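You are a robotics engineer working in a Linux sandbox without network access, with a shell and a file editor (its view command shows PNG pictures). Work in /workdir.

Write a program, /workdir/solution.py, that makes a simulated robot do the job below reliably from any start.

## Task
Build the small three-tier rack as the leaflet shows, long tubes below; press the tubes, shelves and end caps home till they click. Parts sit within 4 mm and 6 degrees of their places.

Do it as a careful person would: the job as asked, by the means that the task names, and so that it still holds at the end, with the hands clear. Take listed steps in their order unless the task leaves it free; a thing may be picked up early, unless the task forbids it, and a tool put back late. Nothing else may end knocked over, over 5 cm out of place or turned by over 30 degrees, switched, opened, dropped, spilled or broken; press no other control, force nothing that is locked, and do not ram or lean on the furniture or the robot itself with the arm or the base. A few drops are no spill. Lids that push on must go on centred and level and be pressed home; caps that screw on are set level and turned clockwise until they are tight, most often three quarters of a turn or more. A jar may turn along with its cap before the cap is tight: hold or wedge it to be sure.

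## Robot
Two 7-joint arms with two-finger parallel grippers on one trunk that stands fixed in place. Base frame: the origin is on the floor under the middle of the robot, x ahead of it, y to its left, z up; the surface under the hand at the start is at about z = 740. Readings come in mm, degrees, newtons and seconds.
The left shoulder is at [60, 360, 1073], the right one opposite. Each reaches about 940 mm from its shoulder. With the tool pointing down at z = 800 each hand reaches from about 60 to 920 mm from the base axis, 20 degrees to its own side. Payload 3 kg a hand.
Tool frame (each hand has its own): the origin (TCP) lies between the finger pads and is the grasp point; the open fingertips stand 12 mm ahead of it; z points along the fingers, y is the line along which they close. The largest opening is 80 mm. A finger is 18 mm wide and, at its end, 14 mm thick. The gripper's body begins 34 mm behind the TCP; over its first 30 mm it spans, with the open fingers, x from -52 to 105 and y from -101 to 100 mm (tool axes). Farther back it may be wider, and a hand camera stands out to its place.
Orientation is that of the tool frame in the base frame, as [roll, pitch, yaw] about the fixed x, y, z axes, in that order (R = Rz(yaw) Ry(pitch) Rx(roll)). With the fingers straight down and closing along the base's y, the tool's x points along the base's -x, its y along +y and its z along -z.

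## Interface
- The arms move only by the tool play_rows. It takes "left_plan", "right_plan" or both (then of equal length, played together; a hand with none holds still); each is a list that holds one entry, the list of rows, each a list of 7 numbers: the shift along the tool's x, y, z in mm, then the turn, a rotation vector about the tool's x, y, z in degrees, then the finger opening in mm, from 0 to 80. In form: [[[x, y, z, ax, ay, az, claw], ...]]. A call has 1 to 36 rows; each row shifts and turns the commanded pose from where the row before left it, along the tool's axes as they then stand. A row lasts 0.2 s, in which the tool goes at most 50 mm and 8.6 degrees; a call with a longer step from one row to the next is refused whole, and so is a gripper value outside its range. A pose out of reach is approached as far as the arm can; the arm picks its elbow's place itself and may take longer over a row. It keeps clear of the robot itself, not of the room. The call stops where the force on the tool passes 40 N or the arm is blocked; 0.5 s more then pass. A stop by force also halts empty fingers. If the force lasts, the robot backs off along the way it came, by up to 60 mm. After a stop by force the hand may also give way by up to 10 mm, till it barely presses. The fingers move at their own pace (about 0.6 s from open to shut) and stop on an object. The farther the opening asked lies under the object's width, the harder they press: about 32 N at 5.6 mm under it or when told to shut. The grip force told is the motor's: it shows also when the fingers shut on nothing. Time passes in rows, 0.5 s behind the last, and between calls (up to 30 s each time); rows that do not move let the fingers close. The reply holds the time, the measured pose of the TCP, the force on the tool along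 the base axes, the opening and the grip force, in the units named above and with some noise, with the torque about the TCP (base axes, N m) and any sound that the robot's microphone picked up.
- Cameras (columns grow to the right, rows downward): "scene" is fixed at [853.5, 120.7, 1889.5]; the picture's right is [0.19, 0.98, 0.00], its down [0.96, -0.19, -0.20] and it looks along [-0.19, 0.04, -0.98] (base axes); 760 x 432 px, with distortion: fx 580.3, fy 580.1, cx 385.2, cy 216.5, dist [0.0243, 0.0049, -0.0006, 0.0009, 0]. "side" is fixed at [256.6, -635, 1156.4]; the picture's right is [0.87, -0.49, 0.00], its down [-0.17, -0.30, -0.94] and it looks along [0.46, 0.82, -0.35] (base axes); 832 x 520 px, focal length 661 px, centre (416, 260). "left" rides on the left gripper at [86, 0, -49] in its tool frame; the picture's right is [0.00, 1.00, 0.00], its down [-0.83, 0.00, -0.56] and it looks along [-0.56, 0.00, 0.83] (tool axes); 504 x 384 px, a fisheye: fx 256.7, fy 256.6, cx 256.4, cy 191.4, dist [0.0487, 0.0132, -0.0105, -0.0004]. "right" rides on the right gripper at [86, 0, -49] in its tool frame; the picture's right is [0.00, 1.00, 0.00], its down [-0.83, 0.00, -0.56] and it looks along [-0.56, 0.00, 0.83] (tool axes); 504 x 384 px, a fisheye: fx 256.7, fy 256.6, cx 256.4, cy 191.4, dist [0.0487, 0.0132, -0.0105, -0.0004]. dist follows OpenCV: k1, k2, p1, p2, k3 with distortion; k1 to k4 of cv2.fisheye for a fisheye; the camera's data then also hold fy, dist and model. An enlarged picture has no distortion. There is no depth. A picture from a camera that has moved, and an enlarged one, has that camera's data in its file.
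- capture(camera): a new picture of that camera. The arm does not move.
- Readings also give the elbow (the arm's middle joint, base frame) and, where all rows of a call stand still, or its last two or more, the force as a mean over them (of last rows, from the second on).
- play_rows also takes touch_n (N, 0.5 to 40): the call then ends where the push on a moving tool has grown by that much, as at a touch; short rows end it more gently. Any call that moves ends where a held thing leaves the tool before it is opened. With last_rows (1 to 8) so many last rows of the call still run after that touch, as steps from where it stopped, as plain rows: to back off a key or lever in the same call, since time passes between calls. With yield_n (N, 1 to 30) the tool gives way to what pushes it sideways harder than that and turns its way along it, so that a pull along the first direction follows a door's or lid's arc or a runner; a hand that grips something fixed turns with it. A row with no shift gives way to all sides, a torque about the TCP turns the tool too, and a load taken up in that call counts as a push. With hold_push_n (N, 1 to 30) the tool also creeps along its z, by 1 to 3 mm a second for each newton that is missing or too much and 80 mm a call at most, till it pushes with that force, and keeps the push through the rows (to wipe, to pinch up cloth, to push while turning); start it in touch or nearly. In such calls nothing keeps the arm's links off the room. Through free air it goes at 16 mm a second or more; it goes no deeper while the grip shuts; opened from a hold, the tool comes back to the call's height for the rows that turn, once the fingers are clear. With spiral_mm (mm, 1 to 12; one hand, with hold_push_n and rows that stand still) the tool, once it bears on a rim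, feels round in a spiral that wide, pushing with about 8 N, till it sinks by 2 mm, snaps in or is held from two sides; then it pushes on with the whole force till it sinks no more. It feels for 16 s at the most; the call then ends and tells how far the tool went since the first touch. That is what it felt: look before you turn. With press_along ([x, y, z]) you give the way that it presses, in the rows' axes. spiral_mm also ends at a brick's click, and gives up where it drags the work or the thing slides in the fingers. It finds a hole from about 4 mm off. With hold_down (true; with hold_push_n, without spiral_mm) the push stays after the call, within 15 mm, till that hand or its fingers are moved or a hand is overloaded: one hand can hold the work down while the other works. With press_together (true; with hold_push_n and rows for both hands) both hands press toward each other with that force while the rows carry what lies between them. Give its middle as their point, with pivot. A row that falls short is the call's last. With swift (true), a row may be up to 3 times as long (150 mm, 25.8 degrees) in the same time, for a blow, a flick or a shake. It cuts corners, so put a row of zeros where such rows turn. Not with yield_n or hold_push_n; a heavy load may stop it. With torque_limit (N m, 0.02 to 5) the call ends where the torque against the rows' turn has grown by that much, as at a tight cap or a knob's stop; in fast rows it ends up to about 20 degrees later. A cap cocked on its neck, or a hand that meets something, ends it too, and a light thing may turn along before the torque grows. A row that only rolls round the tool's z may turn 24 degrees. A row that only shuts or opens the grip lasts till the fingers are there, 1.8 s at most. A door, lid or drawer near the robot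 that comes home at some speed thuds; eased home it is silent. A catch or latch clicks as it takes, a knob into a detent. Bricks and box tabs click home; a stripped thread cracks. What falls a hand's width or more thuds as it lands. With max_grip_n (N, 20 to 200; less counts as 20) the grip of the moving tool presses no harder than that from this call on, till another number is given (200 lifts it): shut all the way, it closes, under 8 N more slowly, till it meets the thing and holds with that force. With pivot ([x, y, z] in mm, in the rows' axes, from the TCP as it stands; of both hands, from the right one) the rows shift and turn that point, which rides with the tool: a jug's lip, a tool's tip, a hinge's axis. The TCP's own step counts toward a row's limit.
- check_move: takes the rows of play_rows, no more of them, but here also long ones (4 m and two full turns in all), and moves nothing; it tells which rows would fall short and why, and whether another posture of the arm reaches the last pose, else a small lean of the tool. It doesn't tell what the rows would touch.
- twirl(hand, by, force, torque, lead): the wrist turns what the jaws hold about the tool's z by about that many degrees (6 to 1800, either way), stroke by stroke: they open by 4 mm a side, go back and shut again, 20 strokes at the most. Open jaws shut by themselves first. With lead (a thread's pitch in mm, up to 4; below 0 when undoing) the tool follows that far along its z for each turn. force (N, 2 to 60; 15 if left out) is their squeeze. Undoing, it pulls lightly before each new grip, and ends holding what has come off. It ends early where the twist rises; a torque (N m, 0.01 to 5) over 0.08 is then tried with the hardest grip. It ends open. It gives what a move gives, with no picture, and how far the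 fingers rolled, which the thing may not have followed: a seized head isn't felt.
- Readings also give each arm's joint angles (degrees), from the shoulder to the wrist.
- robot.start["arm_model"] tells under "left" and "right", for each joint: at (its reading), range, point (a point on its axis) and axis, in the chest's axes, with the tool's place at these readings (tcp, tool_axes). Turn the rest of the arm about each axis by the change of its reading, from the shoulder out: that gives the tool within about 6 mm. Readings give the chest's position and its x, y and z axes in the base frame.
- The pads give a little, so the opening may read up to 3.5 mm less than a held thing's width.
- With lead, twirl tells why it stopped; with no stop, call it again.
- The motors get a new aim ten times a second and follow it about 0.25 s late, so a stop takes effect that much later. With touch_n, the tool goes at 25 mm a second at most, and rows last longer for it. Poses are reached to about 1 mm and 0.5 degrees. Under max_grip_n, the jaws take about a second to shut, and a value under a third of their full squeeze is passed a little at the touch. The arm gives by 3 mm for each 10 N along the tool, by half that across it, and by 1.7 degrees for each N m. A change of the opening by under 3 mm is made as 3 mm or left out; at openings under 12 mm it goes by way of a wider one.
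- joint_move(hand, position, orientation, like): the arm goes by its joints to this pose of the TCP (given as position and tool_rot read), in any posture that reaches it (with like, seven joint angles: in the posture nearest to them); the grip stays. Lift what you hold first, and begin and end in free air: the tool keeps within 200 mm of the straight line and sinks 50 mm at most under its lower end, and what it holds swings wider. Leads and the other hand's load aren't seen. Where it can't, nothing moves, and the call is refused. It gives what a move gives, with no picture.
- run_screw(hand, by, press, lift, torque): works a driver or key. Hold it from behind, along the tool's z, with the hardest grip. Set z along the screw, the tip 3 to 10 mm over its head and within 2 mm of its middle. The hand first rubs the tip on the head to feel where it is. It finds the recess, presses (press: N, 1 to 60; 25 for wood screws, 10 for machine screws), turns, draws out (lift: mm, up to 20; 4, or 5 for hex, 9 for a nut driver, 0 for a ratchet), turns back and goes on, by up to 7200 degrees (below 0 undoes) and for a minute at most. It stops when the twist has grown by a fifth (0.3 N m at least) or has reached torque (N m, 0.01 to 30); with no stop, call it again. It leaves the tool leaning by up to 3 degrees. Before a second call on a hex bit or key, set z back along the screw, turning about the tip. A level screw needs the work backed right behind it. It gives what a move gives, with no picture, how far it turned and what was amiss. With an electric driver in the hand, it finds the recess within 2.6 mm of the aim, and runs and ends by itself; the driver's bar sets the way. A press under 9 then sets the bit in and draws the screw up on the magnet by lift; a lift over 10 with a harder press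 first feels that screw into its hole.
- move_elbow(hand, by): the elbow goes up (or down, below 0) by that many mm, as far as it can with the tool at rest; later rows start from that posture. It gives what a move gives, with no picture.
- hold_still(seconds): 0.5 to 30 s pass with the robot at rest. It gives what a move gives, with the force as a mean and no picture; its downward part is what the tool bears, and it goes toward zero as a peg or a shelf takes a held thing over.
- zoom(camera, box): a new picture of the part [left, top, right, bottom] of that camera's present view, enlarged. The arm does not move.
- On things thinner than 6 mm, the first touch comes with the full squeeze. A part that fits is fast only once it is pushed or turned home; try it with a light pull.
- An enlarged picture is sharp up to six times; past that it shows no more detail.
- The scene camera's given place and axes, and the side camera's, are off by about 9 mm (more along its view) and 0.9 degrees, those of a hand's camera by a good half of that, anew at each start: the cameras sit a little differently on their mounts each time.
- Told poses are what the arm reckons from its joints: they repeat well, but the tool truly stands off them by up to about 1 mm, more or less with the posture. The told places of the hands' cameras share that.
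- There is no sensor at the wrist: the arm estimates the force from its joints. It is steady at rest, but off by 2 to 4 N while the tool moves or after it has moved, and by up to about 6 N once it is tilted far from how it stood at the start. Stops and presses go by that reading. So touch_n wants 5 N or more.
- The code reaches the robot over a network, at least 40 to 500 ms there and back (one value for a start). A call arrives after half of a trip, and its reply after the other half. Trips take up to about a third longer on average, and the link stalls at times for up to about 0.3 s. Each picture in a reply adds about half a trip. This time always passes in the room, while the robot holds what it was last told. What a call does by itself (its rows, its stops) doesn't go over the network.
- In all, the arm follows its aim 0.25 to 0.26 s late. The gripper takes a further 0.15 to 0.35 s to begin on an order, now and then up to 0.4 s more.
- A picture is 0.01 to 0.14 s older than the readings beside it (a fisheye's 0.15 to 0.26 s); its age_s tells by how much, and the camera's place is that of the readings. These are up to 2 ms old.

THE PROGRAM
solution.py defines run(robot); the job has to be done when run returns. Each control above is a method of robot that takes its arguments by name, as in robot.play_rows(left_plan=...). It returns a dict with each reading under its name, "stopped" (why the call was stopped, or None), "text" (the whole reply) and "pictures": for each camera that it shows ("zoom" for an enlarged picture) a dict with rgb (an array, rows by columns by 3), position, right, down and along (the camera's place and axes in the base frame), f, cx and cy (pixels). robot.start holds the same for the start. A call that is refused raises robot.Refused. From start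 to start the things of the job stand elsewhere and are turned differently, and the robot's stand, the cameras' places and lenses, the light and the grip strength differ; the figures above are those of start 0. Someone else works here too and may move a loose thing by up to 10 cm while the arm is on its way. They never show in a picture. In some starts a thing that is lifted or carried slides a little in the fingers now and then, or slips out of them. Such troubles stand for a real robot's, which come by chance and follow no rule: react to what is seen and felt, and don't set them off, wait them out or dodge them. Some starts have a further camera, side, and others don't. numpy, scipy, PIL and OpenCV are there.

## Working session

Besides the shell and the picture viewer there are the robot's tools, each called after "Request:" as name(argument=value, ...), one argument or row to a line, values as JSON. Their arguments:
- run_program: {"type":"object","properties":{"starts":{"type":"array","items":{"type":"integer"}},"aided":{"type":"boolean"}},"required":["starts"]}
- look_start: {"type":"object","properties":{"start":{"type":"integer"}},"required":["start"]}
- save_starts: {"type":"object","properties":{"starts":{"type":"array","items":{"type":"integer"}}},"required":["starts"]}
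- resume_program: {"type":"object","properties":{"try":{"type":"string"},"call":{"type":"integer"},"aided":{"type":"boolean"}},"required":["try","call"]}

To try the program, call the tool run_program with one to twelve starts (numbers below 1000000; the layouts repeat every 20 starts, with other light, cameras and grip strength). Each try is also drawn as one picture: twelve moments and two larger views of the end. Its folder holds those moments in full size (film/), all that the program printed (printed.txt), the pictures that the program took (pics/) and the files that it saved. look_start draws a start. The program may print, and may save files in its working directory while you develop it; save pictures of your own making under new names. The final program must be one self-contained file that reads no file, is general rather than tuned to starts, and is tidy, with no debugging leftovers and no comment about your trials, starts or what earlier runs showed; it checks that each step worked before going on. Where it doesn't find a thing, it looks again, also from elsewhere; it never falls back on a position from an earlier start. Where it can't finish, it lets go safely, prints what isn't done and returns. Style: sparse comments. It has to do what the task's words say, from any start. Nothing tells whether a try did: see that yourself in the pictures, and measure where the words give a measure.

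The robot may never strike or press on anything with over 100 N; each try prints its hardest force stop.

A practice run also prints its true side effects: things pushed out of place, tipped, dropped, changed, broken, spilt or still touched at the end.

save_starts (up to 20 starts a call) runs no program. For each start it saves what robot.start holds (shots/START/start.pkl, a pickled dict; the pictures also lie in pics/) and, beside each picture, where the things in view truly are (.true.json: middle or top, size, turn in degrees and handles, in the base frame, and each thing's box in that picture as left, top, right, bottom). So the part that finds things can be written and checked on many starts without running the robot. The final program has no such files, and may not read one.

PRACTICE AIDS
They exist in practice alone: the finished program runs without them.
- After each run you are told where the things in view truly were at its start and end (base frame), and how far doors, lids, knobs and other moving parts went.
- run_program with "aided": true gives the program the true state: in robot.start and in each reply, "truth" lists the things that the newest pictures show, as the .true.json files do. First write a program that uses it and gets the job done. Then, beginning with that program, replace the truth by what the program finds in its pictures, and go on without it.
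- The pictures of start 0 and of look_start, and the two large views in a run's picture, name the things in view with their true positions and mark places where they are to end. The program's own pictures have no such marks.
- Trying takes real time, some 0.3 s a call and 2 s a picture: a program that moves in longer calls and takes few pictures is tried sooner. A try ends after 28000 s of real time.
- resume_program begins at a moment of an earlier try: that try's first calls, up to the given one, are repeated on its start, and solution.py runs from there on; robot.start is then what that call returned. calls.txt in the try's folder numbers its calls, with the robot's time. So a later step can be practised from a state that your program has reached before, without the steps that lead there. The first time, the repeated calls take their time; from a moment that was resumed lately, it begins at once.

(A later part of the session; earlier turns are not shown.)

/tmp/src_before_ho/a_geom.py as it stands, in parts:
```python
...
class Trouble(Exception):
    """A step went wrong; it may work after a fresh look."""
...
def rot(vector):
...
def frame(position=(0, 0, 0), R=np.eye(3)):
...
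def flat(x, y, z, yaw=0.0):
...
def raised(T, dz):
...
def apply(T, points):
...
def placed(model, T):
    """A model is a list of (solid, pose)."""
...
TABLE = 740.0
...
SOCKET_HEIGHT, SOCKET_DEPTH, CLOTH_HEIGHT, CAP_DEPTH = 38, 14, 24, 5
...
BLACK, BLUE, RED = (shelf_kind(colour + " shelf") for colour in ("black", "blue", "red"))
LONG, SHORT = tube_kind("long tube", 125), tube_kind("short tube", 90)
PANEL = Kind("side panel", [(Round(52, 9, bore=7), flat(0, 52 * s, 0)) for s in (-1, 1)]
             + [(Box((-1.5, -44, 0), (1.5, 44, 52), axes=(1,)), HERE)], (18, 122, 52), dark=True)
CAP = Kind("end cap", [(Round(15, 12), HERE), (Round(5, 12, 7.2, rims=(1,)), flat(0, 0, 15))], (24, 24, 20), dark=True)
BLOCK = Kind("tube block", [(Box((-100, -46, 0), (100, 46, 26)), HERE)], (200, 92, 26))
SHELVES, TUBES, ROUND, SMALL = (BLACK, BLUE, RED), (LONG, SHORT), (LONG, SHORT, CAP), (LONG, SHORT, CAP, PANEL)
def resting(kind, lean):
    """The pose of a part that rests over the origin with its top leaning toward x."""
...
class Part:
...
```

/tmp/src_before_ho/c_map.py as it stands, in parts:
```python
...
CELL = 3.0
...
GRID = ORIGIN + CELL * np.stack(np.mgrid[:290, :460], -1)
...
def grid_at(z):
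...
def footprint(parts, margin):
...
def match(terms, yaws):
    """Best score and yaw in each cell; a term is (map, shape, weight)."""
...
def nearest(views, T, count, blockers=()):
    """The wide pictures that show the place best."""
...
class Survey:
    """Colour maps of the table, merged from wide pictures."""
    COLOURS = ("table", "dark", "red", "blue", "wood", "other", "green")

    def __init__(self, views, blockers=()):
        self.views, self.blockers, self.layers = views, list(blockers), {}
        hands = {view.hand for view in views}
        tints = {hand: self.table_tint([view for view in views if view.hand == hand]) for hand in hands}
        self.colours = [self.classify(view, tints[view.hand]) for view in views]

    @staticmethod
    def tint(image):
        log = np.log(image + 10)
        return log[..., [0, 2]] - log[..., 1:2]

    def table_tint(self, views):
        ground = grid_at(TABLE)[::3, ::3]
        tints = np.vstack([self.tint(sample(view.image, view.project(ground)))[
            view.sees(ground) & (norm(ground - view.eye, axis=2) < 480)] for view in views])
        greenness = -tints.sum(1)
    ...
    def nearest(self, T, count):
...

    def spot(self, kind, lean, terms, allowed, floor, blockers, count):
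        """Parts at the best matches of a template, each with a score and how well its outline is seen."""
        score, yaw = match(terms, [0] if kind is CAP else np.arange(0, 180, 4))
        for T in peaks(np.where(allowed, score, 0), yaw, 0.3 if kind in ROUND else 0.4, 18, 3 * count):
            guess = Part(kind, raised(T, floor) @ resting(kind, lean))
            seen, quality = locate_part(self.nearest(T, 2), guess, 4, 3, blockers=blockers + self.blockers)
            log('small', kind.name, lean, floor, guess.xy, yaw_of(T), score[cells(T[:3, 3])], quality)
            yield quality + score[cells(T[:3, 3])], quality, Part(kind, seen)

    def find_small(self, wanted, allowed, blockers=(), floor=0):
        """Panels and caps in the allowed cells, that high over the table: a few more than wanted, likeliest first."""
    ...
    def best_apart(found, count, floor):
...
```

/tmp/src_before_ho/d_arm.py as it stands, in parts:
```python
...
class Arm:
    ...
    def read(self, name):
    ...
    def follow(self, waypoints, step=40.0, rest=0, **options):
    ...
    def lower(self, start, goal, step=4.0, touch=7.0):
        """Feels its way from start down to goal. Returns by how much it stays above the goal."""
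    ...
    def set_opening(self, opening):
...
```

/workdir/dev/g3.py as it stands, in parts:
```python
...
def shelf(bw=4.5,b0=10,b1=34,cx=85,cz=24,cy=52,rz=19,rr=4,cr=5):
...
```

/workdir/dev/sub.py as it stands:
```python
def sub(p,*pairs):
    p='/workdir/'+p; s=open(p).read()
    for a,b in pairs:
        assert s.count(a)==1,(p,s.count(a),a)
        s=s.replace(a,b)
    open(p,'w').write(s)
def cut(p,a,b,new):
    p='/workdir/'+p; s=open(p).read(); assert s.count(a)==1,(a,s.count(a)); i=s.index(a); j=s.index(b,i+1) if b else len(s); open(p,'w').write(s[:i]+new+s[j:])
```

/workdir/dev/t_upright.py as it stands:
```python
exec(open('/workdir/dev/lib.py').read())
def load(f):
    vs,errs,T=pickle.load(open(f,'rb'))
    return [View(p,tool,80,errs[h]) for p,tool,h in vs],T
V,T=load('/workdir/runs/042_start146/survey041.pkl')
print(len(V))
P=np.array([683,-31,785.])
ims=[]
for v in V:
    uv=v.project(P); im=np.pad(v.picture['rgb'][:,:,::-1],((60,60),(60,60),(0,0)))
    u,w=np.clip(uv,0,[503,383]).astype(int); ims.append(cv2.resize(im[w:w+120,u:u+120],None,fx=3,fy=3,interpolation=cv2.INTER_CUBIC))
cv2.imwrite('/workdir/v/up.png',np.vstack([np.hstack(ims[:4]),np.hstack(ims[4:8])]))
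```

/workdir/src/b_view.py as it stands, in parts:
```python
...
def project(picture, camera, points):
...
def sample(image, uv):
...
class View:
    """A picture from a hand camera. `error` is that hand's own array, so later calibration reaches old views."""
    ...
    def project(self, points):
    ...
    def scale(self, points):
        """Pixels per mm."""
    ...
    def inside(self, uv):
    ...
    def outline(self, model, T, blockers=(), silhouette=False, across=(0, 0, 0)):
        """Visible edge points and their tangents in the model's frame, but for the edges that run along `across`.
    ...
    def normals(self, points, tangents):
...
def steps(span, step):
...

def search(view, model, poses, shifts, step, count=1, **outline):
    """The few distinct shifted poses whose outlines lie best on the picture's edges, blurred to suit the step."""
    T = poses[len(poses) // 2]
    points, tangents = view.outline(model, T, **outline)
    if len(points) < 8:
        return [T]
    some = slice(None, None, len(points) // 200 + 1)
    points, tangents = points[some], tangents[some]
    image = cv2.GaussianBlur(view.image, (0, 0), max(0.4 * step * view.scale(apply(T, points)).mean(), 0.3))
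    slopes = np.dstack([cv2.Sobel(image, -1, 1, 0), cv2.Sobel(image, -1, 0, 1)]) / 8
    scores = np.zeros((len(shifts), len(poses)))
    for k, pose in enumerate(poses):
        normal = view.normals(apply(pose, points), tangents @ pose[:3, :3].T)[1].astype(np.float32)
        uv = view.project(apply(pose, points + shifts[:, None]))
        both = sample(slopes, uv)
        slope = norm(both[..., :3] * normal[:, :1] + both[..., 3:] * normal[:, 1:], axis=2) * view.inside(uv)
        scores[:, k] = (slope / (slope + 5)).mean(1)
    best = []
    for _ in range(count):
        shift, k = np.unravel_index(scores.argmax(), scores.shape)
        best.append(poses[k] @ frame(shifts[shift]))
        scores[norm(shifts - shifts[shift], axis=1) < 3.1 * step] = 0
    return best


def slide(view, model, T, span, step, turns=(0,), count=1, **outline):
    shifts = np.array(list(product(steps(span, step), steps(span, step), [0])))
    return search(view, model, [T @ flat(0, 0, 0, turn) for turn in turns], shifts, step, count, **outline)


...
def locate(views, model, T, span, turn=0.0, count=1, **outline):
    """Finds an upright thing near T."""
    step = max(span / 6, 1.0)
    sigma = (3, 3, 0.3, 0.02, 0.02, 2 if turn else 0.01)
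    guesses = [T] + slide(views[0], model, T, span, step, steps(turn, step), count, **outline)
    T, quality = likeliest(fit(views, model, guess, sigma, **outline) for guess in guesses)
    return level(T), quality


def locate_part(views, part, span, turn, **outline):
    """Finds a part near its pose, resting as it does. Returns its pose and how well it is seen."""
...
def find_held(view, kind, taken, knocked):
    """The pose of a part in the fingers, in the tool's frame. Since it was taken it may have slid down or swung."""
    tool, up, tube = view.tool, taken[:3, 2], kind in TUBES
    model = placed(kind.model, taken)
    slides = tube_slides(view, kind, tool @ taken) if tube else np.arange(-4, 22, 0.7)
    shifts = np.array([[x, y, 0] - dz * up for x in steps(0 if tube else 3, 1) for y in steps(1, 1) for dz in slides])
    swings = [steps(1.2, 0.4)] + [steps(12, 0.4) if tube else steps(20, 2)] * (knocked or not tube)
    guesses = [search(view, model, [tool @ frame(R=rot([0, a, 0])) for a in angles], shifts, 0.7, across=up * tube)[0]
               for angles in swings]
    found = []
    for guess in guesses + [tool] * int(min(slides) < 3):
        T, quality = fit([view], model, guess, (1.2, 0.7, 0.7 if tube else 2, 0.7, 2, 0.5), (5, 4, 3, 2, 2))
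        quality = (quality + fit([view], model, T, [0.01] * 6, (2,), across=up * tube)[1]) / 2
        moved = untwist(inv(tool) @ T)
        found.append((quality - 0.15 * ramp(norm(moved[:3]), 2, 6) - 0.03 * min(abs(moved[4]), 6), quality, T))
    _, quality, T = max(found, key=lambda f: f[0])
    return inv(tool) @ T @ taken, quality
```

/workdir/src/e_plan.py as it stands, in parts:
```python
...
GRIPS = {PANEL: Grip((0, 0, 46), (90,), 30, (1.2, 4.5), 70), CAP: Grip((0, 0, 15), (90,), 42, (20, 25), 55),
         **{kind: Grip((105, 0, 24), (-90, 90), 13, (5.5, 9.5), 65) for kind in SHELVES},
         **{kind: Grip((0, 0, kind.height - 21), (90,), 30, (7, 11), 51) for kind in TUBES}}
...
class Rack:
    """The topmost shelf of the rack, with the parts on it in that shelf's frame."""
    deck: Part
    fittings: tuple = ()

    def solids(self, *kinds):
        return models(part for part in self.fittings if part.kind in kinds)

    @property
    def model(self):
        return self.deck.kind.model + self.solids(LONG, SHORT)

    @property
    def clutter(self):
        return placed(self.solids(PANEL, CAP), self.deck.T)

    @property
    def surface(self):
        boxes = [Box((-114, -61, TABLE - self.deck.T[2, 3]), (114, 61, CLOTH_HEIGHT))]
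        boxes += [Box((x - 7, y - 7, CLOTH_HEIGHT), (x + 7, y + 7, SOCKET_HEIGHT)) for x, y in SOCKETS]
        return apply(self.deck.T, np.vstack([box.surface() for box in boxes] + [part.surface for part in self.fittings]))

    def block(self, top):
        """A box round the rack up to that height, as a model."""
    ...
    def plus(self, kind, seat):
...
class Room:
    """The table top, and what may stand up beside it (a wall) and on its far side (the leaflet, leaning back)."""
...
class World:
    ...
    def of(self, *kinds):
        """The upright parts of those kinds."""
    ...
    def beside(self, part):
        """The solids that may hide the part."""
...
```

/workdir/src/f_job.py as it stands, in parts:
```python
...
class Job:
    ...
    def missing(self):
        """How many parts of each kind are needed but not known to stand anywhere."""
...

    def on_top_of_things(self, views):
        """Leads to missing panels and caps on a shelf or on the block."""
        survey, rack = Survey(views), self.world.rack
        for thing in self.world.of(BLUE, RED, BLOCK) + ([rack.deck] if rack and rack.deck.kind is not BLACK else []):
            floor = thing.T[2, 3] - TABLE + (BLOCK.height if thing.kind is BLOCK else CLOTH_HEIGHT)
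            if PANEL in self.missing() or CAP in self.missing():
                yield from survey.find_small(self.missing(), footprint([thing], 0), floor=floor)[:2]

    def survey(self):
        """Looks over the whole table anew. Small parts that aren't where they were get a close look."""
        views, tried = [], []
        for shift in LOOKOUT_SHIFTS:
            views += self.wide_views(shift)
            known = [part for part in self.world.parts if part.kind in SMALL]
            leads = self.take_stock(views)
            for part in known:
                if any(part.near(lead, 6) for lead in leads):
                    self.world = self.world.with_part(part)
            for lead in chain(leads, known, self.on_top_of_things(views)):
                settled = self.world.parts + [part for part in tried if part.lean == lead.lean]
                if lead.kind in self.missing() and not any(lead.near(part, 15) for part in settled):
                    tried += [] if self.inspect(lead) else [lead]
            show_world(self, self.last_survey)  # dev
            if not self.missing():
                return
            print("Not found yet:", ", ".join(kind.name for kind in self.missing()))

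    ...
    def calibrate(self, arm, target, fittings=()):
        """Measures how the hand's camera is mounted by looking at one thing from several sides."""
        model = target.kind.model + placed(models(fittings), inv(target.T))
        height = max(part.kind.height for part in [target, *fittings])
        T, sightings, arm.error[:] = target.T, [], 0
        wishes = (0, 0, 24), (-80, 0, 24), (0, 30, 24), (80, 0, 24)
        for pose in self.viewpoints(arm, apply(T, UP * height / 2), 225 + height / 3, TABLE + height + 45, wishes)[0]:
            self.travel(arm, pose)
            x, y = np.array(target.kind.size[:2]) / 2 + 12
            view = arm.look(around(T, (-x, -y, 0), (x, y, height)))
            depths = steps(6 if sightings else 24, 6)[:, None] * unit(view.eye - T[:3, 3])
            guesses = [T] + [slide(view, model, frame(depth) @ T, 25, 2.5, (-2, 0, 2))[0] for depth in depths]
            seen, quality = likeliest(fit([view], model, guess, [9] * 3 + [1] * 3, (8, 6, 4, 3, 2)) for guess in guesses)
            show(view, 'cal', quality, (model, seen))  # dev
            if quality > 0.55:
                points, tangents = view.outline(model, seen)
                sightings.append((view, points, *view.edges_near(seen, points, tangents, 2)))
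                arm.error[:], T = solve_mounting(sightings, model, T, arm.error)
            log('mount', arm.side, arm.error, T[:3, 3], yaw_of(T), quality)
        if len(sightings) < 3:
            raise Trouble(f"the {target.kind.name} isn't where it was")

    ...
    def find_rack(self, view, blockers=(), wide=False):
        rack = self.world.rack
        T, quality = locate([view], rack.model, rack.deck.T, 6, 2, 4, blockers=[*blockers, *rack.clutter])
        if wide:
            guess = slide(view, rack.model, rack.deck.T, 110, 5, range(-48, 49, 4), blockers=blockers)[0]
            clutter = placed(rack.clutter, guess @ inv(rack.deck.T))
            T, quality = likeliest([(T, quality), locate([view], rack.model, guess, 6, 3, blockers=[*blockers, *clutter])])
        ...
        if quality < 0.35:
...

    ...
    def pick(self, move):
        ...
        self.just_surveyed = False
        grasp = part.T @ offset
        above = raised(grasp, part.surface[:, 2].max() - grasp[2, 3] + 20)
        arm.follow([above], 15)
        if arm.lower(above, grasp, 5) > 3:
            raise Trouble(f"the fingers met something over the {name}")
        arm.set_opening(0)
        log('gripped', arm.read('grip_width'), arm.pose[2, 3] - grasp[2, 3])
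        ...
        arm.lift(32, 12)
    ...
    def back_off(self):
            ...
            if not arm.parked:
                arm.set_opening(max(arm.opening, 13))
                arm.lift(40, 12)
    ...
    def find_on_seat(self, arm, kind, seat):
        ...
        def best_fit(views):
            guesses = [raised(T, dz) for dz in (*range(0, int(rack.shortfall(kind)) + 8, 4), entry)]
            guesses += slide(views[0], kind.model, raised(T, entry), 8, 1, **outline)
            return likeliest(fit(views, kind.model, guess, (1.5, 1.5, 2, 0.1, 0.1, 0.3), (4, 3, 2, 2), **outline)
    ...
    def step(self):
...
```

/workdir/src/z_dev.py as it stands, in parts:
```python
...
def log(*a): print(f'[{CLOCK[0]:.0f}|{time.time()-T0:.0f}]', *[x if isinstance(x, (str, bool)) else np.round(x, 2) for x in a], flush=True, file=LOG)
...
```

View /workdir/v/up.png

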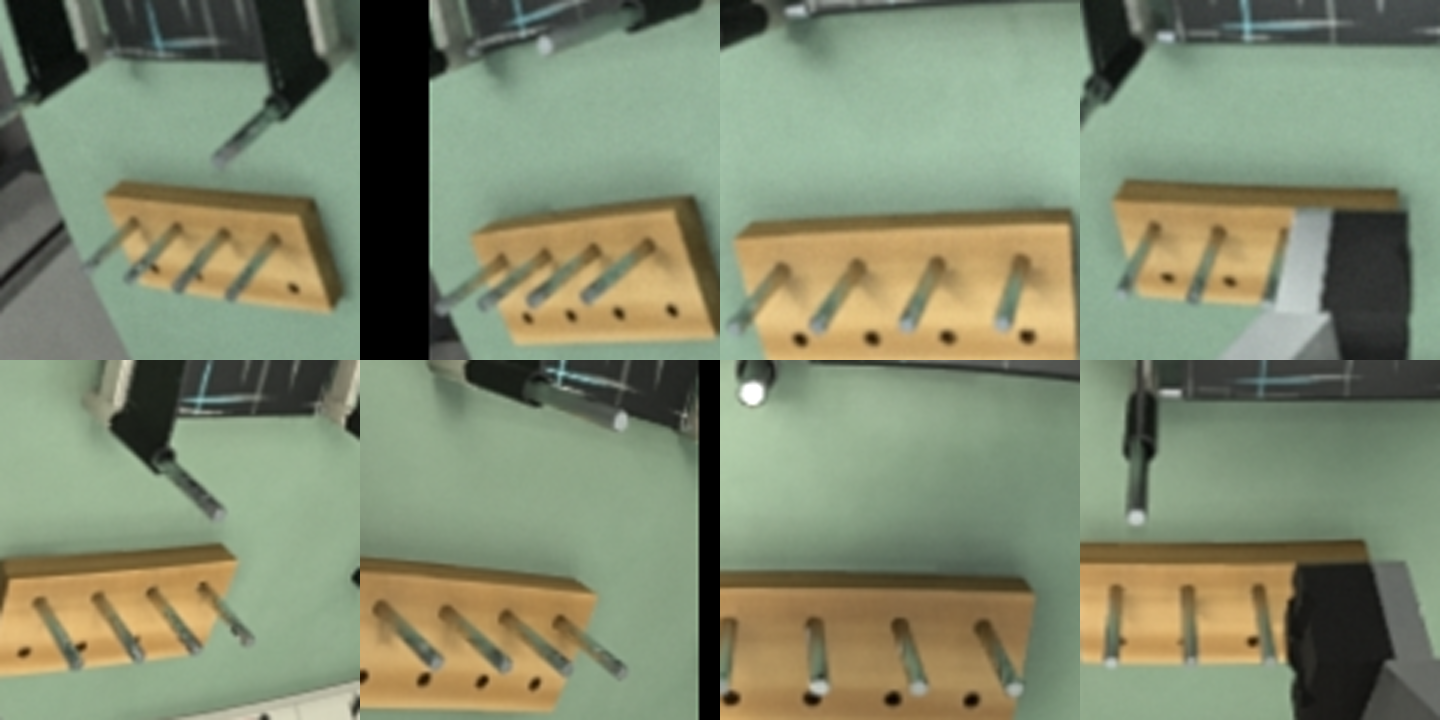

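```bash
cd /workdir && ls runs/042_start146/survey*.pkl | tr '\n' ' ' && sed -i 's/survey041/survey051/' dev/t_upright.py && python3 dev/t_upright.py; sed -n 255,300p runs/042_start146/log.txt | cut -c1-200
```

```text
runs/042_start146/survey000.pkl runs/042_start146/survey009.pkl runs/042_start146/survey041.pkl runs/042_start146/survey051.pkl runs/042_start146/survey057.pkl runs/042_start146/survey061.pkl runs/042_start146/survey071.pkl runs/042_start146/survey081.pkl runs/042_start146/survey085.pkl runs/042_start146/survey088.pkl runs/042_start146/survey100.pkl runs/042_start146/survey102.pkl runs/042_start146/survey105.pkl runs/042_start146/survey115.pkl runs/042_start146/survey117.pkl runs/042_start146/survey121.pkl runs/042_start146/survey131.pkl runs/042_start146/survey135.pkl runs/042_start146/survey139.pkl runs/042_start146/survey149.pkl runs/042_start146/survey151.pkl runs/042_start146/survey153.pkl runs/042_start146/survey163.pkl runs/042_start146/survey167.pkl runs/042_start146/survey171.pkl runs/042_start146/survey181.pkl runs/042_start146/survey183.pkl 8
[528|554] align [ 0.77  0.73 41.45 -0.17 -0.14 -0.08]
[532|557] short -0.05 [-1.5 -1.9 -0.3] [ 0.41 -0.23  0.19]
[535|560]    .. left [596.1 109.  965.8] [ -0.59   1.04 -11.59   0.    -0.2   -0.  ] [-3.2 -1.7 -1.6] 9.1 stopped in row 9 (left hand): the force on the tool changed by as much as was asked; the c {'h
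[535|560] press True True [-3.2 -1.7 -1.6]
[535|560] DONE short tube 10
[537|563] PICK short tube right [738.94 -73.67] 1.37 50.19 0.0  
[540|564]    .. left [ 389.   388.7 1131.9] [ 1.  -1.3 -1.9 -0.3  0.  -0. ] [-3.1 -2.4 -0.1] 30.1   
[545|567]    pic o051_pick
[545|567] seen short tube 0.85 [739.91 -72.57 745.01] 90.19 [0.97 1.11 0.  ] T[ 1.1  0.6 -0. ] tilt 0/0.0 dyaw -0
[550|569] gripped 9.1 -1.91
[554|573]    .. right [658.2 -14.6 984.2] [ -14.19 -205.91   23.2     0.2     0.5     0.08] [1.5 0.6 0.9] 0.0 stopped in row 12 (right hand): the held thing left the tool; the commanded pose is now th
[554|573] TROUBLE the short tube left the fingers
[586|595]    pic o052_rack
[586|595] rack 0.67 [544.5    3.5  875.04] 90.3 [0.48 1.2  0.04]
[586|597] large red shelf 0.98 [0.65 0.33 0.33]
[586|598] large tube block 0.77 [0.93 0.56 0.54]
[586|599] tubes [0.14 0.12 0.14 0.11 0.58 0.24 0.6  0.15 0.19 0.18 0.2  0.16 0.84 0.19 0.86 0.16]
[586|600] small short tube 90 0 [547. 656.] 0.0 0.75 0.0
[586|600] small short tube 90 0 [565. 656.] 4.0 0.72 0.06
[586|600] small short tube 90 0 [583. 656.] 8.0 0.59 0.15
[586|601] small side panel 0 0 [742. 290.] 32.0 0.96 0.7
[586|601] small side panel 0 0 [706. 488.] 92.0 0.93 0.78
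[586|602] small side panel 0 0 [730. 308.] 32.0 0.56 0.24
[586|602] small side panel 0 0 [751. 272.] 32.0 0.55 0.26
[586|602] small side panel 0 0 [688. 488.] 88.0 0.55 0.65
[586|602] small side panel 0 0 [724. 488.] 92.0 0.54 0.23
[586|603] small end cap 0 0 [505. 263.] 0.0 0.82 0.99
[586|603] small end cap 0 0 [616. 278.] 0.0 0.78 0.98
[586|603] small end cap 0 0 [562. 269.] 0.0 0.72 0.99
[586|603] small end cap 0 0 [529. 194.] 0.0 0.66 0.96
[586|603] small end cap 0 0 [775. 500.] 0.0 0.6 0.34
[586|603] close right 2.26
[606|613]    straight right [  9.7  46.5  19.5  74.5 -16.   61.6 -31.8] 1.6 [ 0.09  0.4  -0.5   0.    0.2  -0.1 ]
[608|614]    pic o053_inspect
[608|614]    pic o054_inspect
[608|614] INSPECT short tube 0.1 [733.88 -70.7 ] 0 89.7 T[ 6.1 46.7 -0. ] tilt 0/0.0 dyaw 0
[608|614] close left 3.6
[612|616]    .. right [ 387.8 -388.2 1127.7] [ 2.2  1.8  2.3 -0.1 -0.2  0.1] [0.9 0.6 0.8] 12.9   
[622|622]    pic o055_inspect
[622|622]    pic o056_inspect
[622|622] INSPECT short tube 0.11 [737.17  30.53] 0 89.7 T[  2.8 -54.5  -0. ] tilt 0/0.0 dyaw 0
[622|622] WORLD o057 [('red s', 539, 534), ('tube ', 763, -50), ('end c', 506, 261), ('end c', 530, 193), ('end c', 615, 276), ('end c', 561, 268), ('short', 739, -26), ('short', 739, -122), ('side ',
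[625|624]    straight left [ 24.7  -8.3 -19.8 121.1  -1.6  78.8   5.9] 0.1 [-0.55  0.2  -0.32 -0.08  0.1  -0.1 ]
[652|643]    pic o058_rack
[652|643] rack 0.65 [544.13   3.57 875.05] 90.29 [-0.37  0.07  0.05]
[652|645] large red shelf 0.98 [0.65 0.33 0.33]
```

View /workdir/v/up.png

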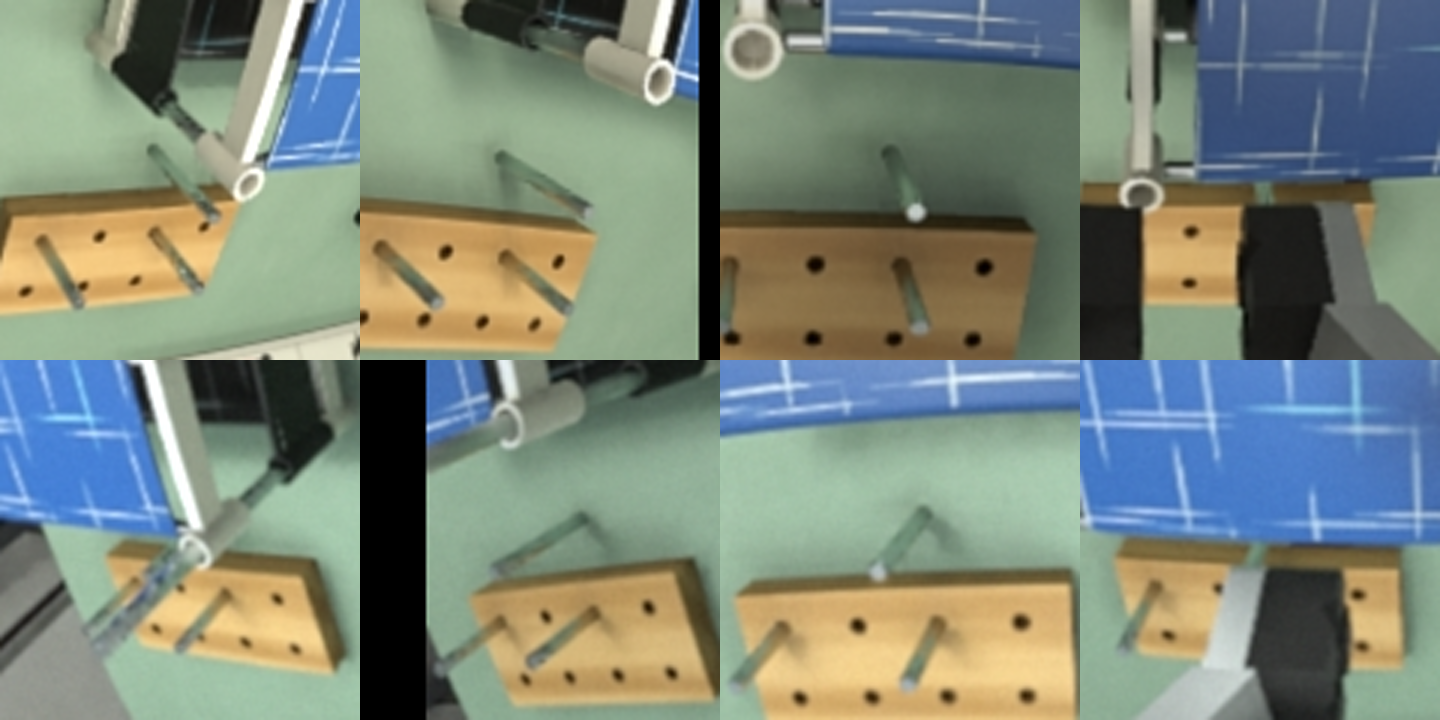

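```bash
cd /workdir && cat > dev/t_upright.py <<'E'
exec(open('/workdir/dev/lib.py').read())
def load(f):
    vs,errs,T=pickle.load(open(f,'rb'))
    return [View(p,tool,80,errs[h]) for p,tool,h in vs],T
def scores(view, model, poses, shifts, step, **outline):
    T = poses[len(poses) // 2]
    points, tangents = view.outline(model, T, **outline)
    some = slice(None, None, len(points) // 200 + 1)
    points, tangents = points[some], tangents[some]
    image = cv2.GaussianBlur(view.image, (0, 0), max(0.4 * step * view.scale(apply(T, points)).mean(), 0.3))
    slopes = np.dstack([cv2.Sobel(image, -1, 1, 0), cv2.Sobel(image, -1, 0, 1)]) / 8
    S = np.zeros((len(shifts), len(poses)))
    for k, pose in enumerate(poses):
        normal = view.normals(apply(pose, points), tangents @ pose[:3, :3].T)[1].astype(np.float32)
        uv = view.project(apply(pose, points + shifts[:, None]))
        both = sample(slopes, uv)
        slope = norm(both[..., :3] * normal[:, :1] + both[..., 3:] * normal[:, 1:], axis=2) * view.inside(uv)
        S[:, k] = (slope / (slope + 5)).mean(1)
    return S
for f in ('051','057'):
    V,T=load(f'/workdir/runs/042_start146/survey{f}.pkl')
    rack=Rack(Part(BLUE,flat(544.5,3.5,875,90.3))); B=rack.block(965)
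    T0=flat(658,-14,740); near=nearest(V,T0,5,B)
    shifts=np.array(list(product(steps(60,2),steps(60,2),[0])))
    t=time.time(); S=[scores(v,SHORT.model,[T0],shifts,2)[:,0] for v in near]; print(time.time()-t)
    S.append(np.mean(S,0)); S.append(np.min(S[:4],0))
    ims=[]
    for s in S:
        k=np.argmin(norm(shifts[:,:2]+T0[:2,3]-[683,-31],axis=1)); print(s[k].round(2),s.max().round(2),(s>s[k]).mean().round(3),shifts[s.argmax()][:2]+T0[:2,3])
        ims.append(cv2.resize((s.reshape(61,61)*400).clip(0,255).astype(np.uint8),None,fx=3,fy=3,interpolation=0))
    cv2.imwrite(f'/workdir/v/up{f}.png',np.hstack(ims))
    for n in (2,3,4):
      print(n,locate_part(nearest(V,flat(683,-31,740),n,B),Part(SHORT,flat(683,-31,740)),4,0,blockers=B)[1])
E
python3 dev/t_upright.py
```

```text
0.36376023292541504
0.71 0.72 0.001 [680. -36.]
0.74 0.74 0.0 [682. -30.]
0.68 0.69 0.001 [608. -70.]
0.7 0.73 0.001 [682. -30.]
0.74 0.76 0.002 [656. -16.]
0.71 0.71 0.0 [682. -32.]
0.68 0.68 0.0 [682. -32.]
2 0.7511505484580994
3 0.6884145736694336
4 0.7143347859382629
0.2934885025024414
0.76 0.76 0.0 [682. -32.]
0.71 0.76 0.014 [598.  28.]
0.76 0.76 0.0 [682. -32.]
0.75 0.77 0.003 [600. -60.]
0.71 0.72 0.001 [680. -36.]
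0.74 0.74 0.0 [682. -32.]
0.71 0.71 0.0 [682. -32.]
2 0.7285704612731934
3 0.796329140663147
4 0.7922936081886292
```

View /workdir/v/up051.png

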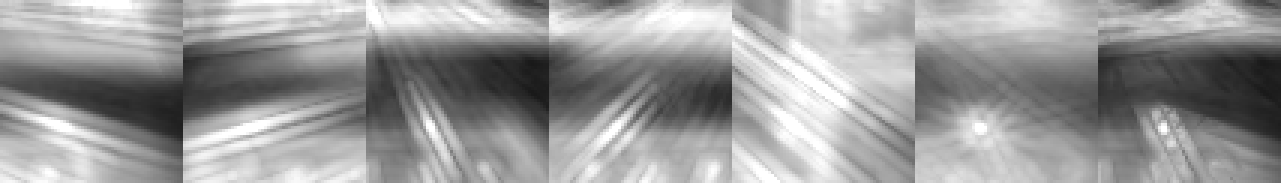

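```bash
cd /workdir && cp -r src dev/src_042 && python3 - <<'E'
exec(open('/workdir/dev/sub.py').read())
cut('src/b_view.py','def search(view,','def slide(view',
'''def search(views, model, poses, shifts, step, count=1, **outline):
    """The few distinct shifted poses whose outlines lie best on the pictures' edges, blurred to suit the step."""
    T, scores = poses[len(poses) // 2], np.zeros((len(shifts), len(poses)))
    for view in views:
        points, tangents = view.outline(model, T, **outline)
        if len(points) < 8:
            continue
        some = slice(None, None, len(points) // 200 + 1)
        points, tangents = points[some], tangents[some]
        image = cv2.GaussianBlur(view.image, (0, 0), max(0.4 * step * view.scale(apply(T, points)).mean(), 0.3))
        slopes = np.dstack([cv2.Sobel(image, -1, 1, 0), cv2.Sobel(image, -1, 0, 1)]) / 8
        for k, pose in enumerate(poses):
            normal = view.normals(apply(pose, points), tangents @ pose[:3, :3].T)[1].astype(np.float32)
            uv = view.project(apply(pose, points + shifts[:, None]))
            both = sample(slopes, uv)
            slope = norm(both[..., :3] * normal[:, :1] + both[..., 3:] * normal[:, 1:], axis=2) * view.inside(uv)
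            scores[:, k] += (slope / (slope + 5)).mean(1)
    best = []
    while scores.any() and len(best) < count:
        shift, k = np.unravel_index(scores.argmax(), scores.shape)
        best.append(poses[k] @ frame(shifts[shift]))
        scores[norm(shifts - shifts[shift], axis=1) < 3.1 * step] = 0
    return best or [T]


''')
sub('src/b_view.py',
('''def slide(view, model, T,''','''def slide(views, model, T,'''),
('''    return search(view, model, [T @ flat''','''    return search(views, model, [T @ flat'''),
('slide(views[0], model, T, span','slide(views[:1], model, T, span'),
('''    guesses = [search(view, model, [tool @ frame(R=rot([0, a, 0])) for a in angles], shifts, 0.7, across=up * tube)[0]''',
 '''    guesses = [search([view], model, [tool @ frame(R=rot([0, a, 0])) for a in angles], shifts, 0.7, across=up * tube)[0]'''))
sub('src/f_job.py',
('slide(view, model, frame(depth)','slide([view], model, frame(depth)'),
('slide(view, rack.model','slide([view], rack.model'),
('slide(views[0], kind.model','slide(views[:1], kind.model'),
('arm.set_opening(max(arm.opening, 13))','arm.set_opening(arm.opening or arm.read("grip_width") + 6)'),
('''        grasp = part.T @ offset
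        above = raised(grasp, part.surface[:, 2].max() - grasp[2, 3] + 20)
        arm.follow([above], 15)
        if arm.lower(above, grasp, 5) > 3:
            raise Trouble(f"the fingers met something over the {name}")
''','''        for aside in (0, 1.5, -1.5):
            grasp = part.T @ offset @ flat(0, aside, 0)
            above = raised(grasp, part.surface[:, 2].max() - grasp[2, 3] + 20)
            arm.follow([above], 15)
            if arm.lower(above, grasp, 5) < 3:
                break
            log('met something', aside, arm.pose[2, 3] - grasp[2, 3])
        else:
            raise Trouble(f"the fingers met something over the {name}")
'''))
sub('src/e_plan.py',('(-90, 90), 13, (5.5, 9.5)','(-90, 90), 12, (5.5, 9.5)'))
E
grep -n "slide(\|search(" src/*.py; grep -n "met something" -B8 runs/042_start14[04]/log.txt | cut -c1-220
```

```text
src/b_view.py:118:def search(views, model, poses, shifts, step, count=1, **outline):
src/b_view.py:143:def slide(views, model, T, span, step, turns=(0,), count=1, **outline):
src/b_view.py:145:    return search(views, model, [T @ flat(0, 0, 0, turn) for turn in turns], shifts, step, count, **outline)
src/b_view.py:190:    guesses = [T] + slide(views[:1], model, T, span, step, steps(turn, step), count, **outline)
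src/b_view.py:241:    guesses = [search([view], model, [tool @ frame(R=rot([0, a, 0])) for a in angles], shifts, 0.7, across=up * tube)[0]
src/f_job.py:162:            guesses = [T] + [slide([view], model, frame(depth) @ T, 25, 2.5, (-2, 0, 2))[0] for depth in depths]
src/f_job.py:194:            guess = slide([view], rack.model, rack.deck.T, 110, 5, range(-48, 49, 4), blockers=blockers)[0]
src/f_job.py:389:            guesses += slide(views[:1], kind.model, raised(T, entry), 8, 1, **outline)
runs/042_start140/log.txt-297-[757|685]    pic o064_down
runs/042_start140/log.txt-298-[757|685] down 0.86 -0.63 T[-1.   1.   0.6] tilt 0/0.0 dyaw 1
runs/042_start140/log.txt-299-[757|685] DONE side panel 5
runs/042_start140/log.txt-300-[757|685] PICK red shelf left [577.98 607.85] 0.39 37.76 0.0  
runs/042_start140/log.txt-301-[762|687]    straight right [ 19.9 -44.4 -20.1 147.  -14.4  76.2   9. ] 1.5 [-0.5  0.  -0.4  0.   0.1 -0.2]
runs/042_start140/log.txt-302-[769|691]    pic o065_pick
runs/042_start140/log.txt-303-[769|691] seen red shelf 0.85 [577.29 608.52 739.99] 127.73 [-0.69  0.67  0.  ] T[-0.3 -0.5  0. ] tilt 0/0.0 dyaw 0
runs/042_start140/log.txt-304-[774|693]    .. left [640.7 526.  775.8] [  0.35   0.93 -11.81  -0.2    0.4    0.03] [-3.8 -0.3 14.3] 13.1 stopped in row 7 (left hand): the force on the tool changed by as much as was asked
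runs/042_start140/log.txt:305:[774|693] TROUBLE the fingers met something over the red shelf
--
runs/042_start144/log.txt-86-[188|286] held side panel 0.78 [ 0.27  0.29  0.5  -0.46 -0.28 -0.26]
runs/042_start144/log.txt-87-[188|286]    pic o014_held
runs/042_start144/log.txt-88-[188|286]    true T[-1.3 -0.1 -0.2] tilt 1/0.8 dyaw 1
runs/042_start144/log.txt-89-[195|291] PICK black shelf left [636.65 317.26] 0.3 -49.89 0.0  ASIDE
runs/042_start144/log.txt-90-[200|295]    straight left [-25.7  41.   25.9 101.1 -25.1  43.5 -36.7] -3.1 [ 0.32 -0.38  0.1   0.1  -0.   -0.  ]
runs/042_start144/log.txt-91-[203|297]    pic o015_pick
runs/042_start144/log.txt-92-[203|297] seen black shelf 0.85 [636.63 317.48 740.05] 40.13 [-0.02  0.22  0.  ] T[ 1.4  0.5 -0. ] tilt 0/0.0 dyaw -0
runs/042_start144/log.txt-93-[207|299]    .. left [716.5 384.9 776.3] [  0.07  -0.48 -12.25   0.1   -0.2    0.03] [-1.  -3.4 -0.6] 13.4 stopped in row 7 (left hand): the force on the tool changed by as much as was asked;
runs/042_start144/log.txt:94:[207|299] TROUBLE the fingers met something over the black shelf
```

```bash
cd /workdir && python3 - <<'E'
exec(open('/workdir/dev/sub.py').read())
cut('src/f_job.py','    def on_top_of_things(self','    def survey(self)',
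'''    def floors(self):
        """The things that a part may fall onto, each with the height of its top over the table."""
        things = self.world.of(BLUE, RED, BLOCK) + ([self.world.rack.deck] if self.world.rack else [])
        return [(thing, thing.T[2, 3] - TABLE + (BLOCK.height if thing.kind is BLOCK else CLOTH_HEIGHT)) for thing in things]

    def on_top_of_things(self, views):
        """Leads to missing panels and caps on a coloured shelf or on the block."""
        survey = Survey(views)
        for thing, floor in self.floors():
            if thing.kind is not BLACK and (PANEL in self.missing() or CAP in self.missing()):
                yield from survey.find_small(self.missing(), footprint([thing], 0), floor=floor)[:2]

    def where_it_fell(self, views):
        """Leads to a fallen part by its outline alone, as tubes mirror the table and dark parts match the black shelf."""
        if not self.dropped or self.dropped.kind not in SMALL or self.dropped.kind not in self.missing():
            return
        kind, floors, found = self.dropped.kind, self.floors(), []
        areas = [(footprint([thing], 0), floor) for thing, floor in floors]
        areas.append((self.world.room.top & ~footprint([thing for thing, _ in floors], 0), 0))
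        blockers = self.world.beside(self.dropped)
        for (area, floor), lean in product(areas, (0,) if kind is CAP else (0, 90)):
            stand, rest = flat(*self.dropped.xy, TABLE + floor), resting(kind, lean)
            shifts = np.array([(x, y, 0) for x, y in product(steps(75, 2.5), repeat=2)])
            turns = [0] if kind in ROUND and not lean else range(0, 180, 5)
            near = nearest(views, raised(stand, 5), 5, blockers)
            poses = [stand @ flat(0, 0, 0, turn) for turn in turns]
        yield from Survey.best_apart(found, 3, 0.4)

''')
E
sed -n 1,5p /dev/null
```

```text
(no output)
```

```bash
cd /workdir && cp dev/src_042/b_view.py src/b_view.py && python3 - <<'E'
exec(open('/workdir/dev/sub.py').read())
cut('src/b_view.py','def search(view,','def slide(view',
'''def edge_scores(view, model, poses, shifts, step, **outline):
    """How well the outline lies on the picture's edges, blurred to suit the step, for each shift of each pose."""
    T, scores = poses[len(poses) // 2], np.zeros((len(shifts), len(poses)))
    points, tangents = view.outline(model, T, **outline)
    if len(points) < 8:
        return scores
    some = slice(None, None, len(points) // 200 + 1)
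    points, tangents = points[some], tangents[some]
    image = cv2.GaussianBlur(view.image, (0, 0), max(0.4 * step * view.scale(apply(T, points)).mean(), 0.3))
    slopes = np.dstack([cv2.Sobel(image, -1, 1, 0), cv2.Sobel(image, -1, 0, 1)]) / 8
    for k, pose in enumerate(poses):
        normal = view.normals(apply(pose, points), tangents @ pose[:3, :3].T)[1].astype(np.float32)
        uv = view.project(apply(pose, points + shifts[:, None]))
        both = sample(slopes, uv)
        slope = norm(both[..., :3] * normal[:, :1] + both[..., 3:] * normal[:, 1:], axis=2) * view.inside(uv)
        scores[:, k] = (slope / (slope + 5)).mean(1)
    return scores


def search(view, model, poses, shifts, step, count=1, **outline):
    """The few distinct shifted poses that score best."""
    scores, best = edge_scores(view, model, poses, shifts, step, **outline), []
    while scores.any() and len(best) < count:
        shift, k = np.unravel_index(scores.argmax(), scores.shape)
        best.append(poses[k] @ frame(shifts[shift]))
        scores[norm(shifts - shifts[shift], axis=1) < 3.1 * step] = 0
    return best or [poses[len(poses) // 2]]


''')
sub('src/f_job.py',
('slide([view], model, frame(depth)','slide(view, model, frame(depth)'),
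('slide([view], rack.model','slide(view, rack.model'),
('slide(views[:1], kind.model','slide(views[0], kind.model'))
sub('src/c_map.py',
('''    def spot(self, kind, lean, terms, allowed, floor, blockers, count):
        """Parts at the best matches of a template, each with a score and how well its outline is seen."""
        score, yaw = match(terms, [0] if kind is CAP else np.arange(0, 180, 4))
''','''    def spot(self, kind, lean, terms, allowed, floor, blockers, count):
        """Parts at the best matches of a template, or else of their outline, with a score and how well they are seen."""
        yaws = [0] if kind in ROUND and not lean else np.arange(0, 180, 4)
        score, yaw = match(terms, yaws) if terms else self.match_outline(kind, lean, allowed, floor, yaws)
'''),
('''    def spot(self,''','''    def match_outline(self, kind, lean, allowed, floor, yaws):
        """Like match, but by the edges in the nearest pictures."""
        model, places = placed(kind.model, resting(kind, lean)), grid_at(TABLE + floor)[allowed]
        scores = np.zeros((len(yaws), *allowed.shape), np.float32)
        for score, yaw in zip(scores, yaws):
            T = flat(*places.mean(0), yaw)
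            score[allowed] = np.mean([edge_scores(view, model, [T], apply(inv(T), places), CELL)[:, 0]
                                      for view in self.nearest(T, 5)], axis=0)
        return scores.max(0), np.asarray(yaws)[scores.argmax(0)]

    def spot(self,'''))
cut('src/f_job.py','    def floors(self','    def survey(self)',
'''    def fallen(self, survey):
        """Leads to missing parts on top of other things, and to the outline of a dropped one near where it fell."""
        things = self.world.of(BLUE, RED, BLOCK) + ([self.world.rack.deck] if self.world.rack else [])
        floors = [thing.T[2, 3] - TABLE + (BLOCK.height if thing.kind is BLOCK else CLOTH_HEIGHT) for thing in things]
        for thing, floor in zip(things, floors):
            if thing.kind is not BLACK and (PANEL in self.missing() or CAP in self.missing()):
                yield from survey.find_small(self.missing(), footprint([thing], 0), floor=floor)[:2]
        if self.dropped and self.dropped.kind in SMALL and self.dropped.kind in self.missing():
            kind, found = self.dropped.kind, []
            near = norm(GRID - self.dropped.xy, axis=2) < 80
            areas = [footprint([thing], 0) for thing in things] + [self.world.room.top & ~footprint(things, 0)]
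            for (area, floor), lean in product(zip(areas, floors + [0]), (0,) if kind is CAP else (0, 90)):
                if (area & near).any():
                    found += survey.spot(kind, lean, None, area & near, floor, [], 1)
            yield from survey.best_apart(found, 3, 0.4)

''')
E
grep -n "on_top_of_things" src/*.py
```

```text
src/f_job.py:107:            for lead in chain(leads, known, self.on_top_of_things(views)):
```

```bash
cd /workdir && python3 - <<'E'
exec(open('/workdir/dev/sub.py').read())
cut('src/f_job.py','    def fallen(self','    def survey(self)',
'''    def fallen(self, views):
        """Leads to missing parts on top of other things, then to the outline of a dropped one near where it fell."""
        rack = self.world.rack
        survey = Survey(views, rack.block(rack.deck.T[2, 3]) if rack else ())
        things = self.world.of(BLUE, RED, BLOCK) + ([rack.deck] if rack else [])
        free = ~footprint(rack.fitted if rack else [], 12)
        tops = [(footprint([thing], 0) & free, thing.T[2, 3] - TABLE + (BLOCK.height if thing.kind is BLOCK else CLOTH_HEIGHT))
                for thing in things]
        for area, floor in tops:
            if PANEL in self.missing() or CAP in self.missing():
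                yield from survey.find_small(self.missing(), area, floor=floor)[:2]
        if self.dropped and self.dropped.kind in SMALL and self.dropped.kind in self.missing():
            table = self.world.room.top & free & ~footprint(things, 0)
            yield from survey.find_near(self.dropped, [*tops, (table, 0)])

''')
sub('src/f_job.py',('self.on_top_of_things(views)','self.fallen(views)'),
('''        for area, floor in tops:
            if PANEL in self.missing() or CAP in self.missing():''',
'''        for thing, (area, floor) in zip(things, tops):
            if thing.kind is not BLACK and (PANEL in self.missing() or CAP in self.missing()):'''))
sub('src/c_map.py',('locate_part(self.nearest(T, 2), guess','locate_part(self.nearest(raised(T, floor), 2), guess'),
('''    @staticmethod
    def best_apart''','''    def find_near(self, part, floors):
        """Looks for the outline alone, as tubes mirror the table and dark parts are lost on the black shelf."""
        near, found = norm(GRID - part.xy, axis=2) < 80, []
        for (area, floor), lean in product(floors, (0,) if part.kind is CAP else (0, 90)):
            found += self.spot(part.kind, lean, None, area & near, floor, [], 1) if (area & near).any() else []
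        return self.best_apart(found, 3, 0.4)

    @staticmethod
    def best_apart'''))
sub('src/e_plan.py',('''    @property
    def clutter(self):''','''    @property
    def fitted(self):
        return [Part(part.kind, self.deck.T @ part.T) for part in self.fittings]

    @property
    def clutter(self):'''))
E
cat > dev/t_upright.py <<'E'
exec(open('/workdir/dev/lib.py').read())
def load(f):
    vs,errs,T=pickle.load(open(f,'rb'))
    return [View(p,tool,80,errs[h]) for p,tool,h in vs],T
for f in ('051','057'):
    V,T=load(f'/workdir/runs/042_start146/survey{f}.pkl')
    top,parts,_=pickle.load(open('/workdir/runs/042_start146/world.pkl','rb'))
    rack=Rack(Part(BLUE,flat(544.5,3.5,875,90.3))).plus(SHORT,flat(105,-52,24))
    job=Job.__new__(Job); job.world=World(Room(top,(-540,540)),[Part(BLOCK,[P for n,P in parts if n=='tube block'][0])],rack)
    job.todo=[SHORT]; job.dropped=Part(SHORT,flat(658,-14,740))
    t=time.time()
    for l in job.fallen(V): print(l.kind.name,l.xy,l.lean,l.T[2,3])
    print(time.time()-t)
E
python3 dev/t_upright.py
```

```text
    small short tube 0 26.01 [718. -52.] 0.0 0.5 0.31
    small short tube 0 26.01 [736. -25.] 0.0 0.49 0.66
    small short tube 0 26.01 [718. -34.] 0.0 0.42 0.39
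    small short tube 90 26.01 [721. -34.] 112.0 0.57 0.31
    small short tube 90 26.01 [718.   8.] 80.0 0.56 0.38
    small short tube 90 26.01 [721. -61.] 68.0 0.55 0.31
    small short tube 0 159.0 [586. -40.] 0.0 0.5 0.27
    small short tube 0 159.0 [586. -22.] 0.0 0.44 0.31
    small short tube 0 159.0 [595. -61.] 0.0 0.42 0.23
    small short tube 90 159.0 [589. -49.] 84.0 0.63 0.52
    small short tube 90 159.0 [589. -16.] 88.0 0.6 0.58
    small short tube 90 159.0 [601. -64.] 88.0 0.58 0.38
    small short tube 0 0 [682. -31.] 0.0 0.62 0.75
    small short tube 0 0 [712. -46.] 0.0 0.55 0.27
    small short tube 0 0 [610. -76.] 0.0 0.54 0.0
    small short tube 90 0 [715.   5.] 100.0 0.62 0.73
    small short tube 90 0 [715. -64.] 80.0 0.62 0.72
    small short tube 90 0 [715. -13.] 100.0 0.61 0.33
short tube [682.42 -31.52] 0 740.0
short tube [720.18   7.2 ] 90 745.0
short tube [720.04 -64.54] 90 745.0
16.965343236923218
    small short tube 0 26.01 [736. -25.] 0.0 0.64 0.68
    small short tube 0 26.01 [718. -22.] 0.0 0.42 0.4
    small short tube 0 26.01 [718. -40.] 0.0 0.39 0.26
    small short tube 90 26.01 [724. -34.] 108.0 0.58 0.27
    small short tube 90 26.01 [718.   5.] 80.0 0.56 0.38
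    small short tube 90 26.01 [724. -16.] 72.0 0.56 0.28
    small short tube 0 159.0 [586. -46.] 0.0 0.46 0.32
    small short tube 0 159.0 [583. -28.] 0.0 0.45 0.35
    small short tube 0 159.0 [589.  26.] 0.0 0.44 0.28
    small short tube 90 159.0 [592. -52.] 88.0 0.61 0.49
    small short tube 90 159.0 [592. -19.] 88.0 0.6 0.46
    small short tube 90 159.0 [592.  -1.] 88.0 0.59 0.59
    small short tube 0 0 [682. -31.] 0.0 0.71 0.73
    small short tube 0 0 [700. -31.] 0.0 0.51 0.41
    small short tube 0 0 [715. -19.] 0.0 0.49 0.29
    small short tube 90 0 [715.   5.] 96.0 0.62 0.49
    small short tube 90 0 [715. -52.] 96.0 0.59 0.36
    small short tube 90 0 [715. -70.] 96.0 0.59 0.34
short tube [682.23 -31.67] 0 740.0
short tube [739.43 -24.6 ] 0 766.0074191601652
short tube [594.12   1.19] 90 904.0
16.994849920272827
```

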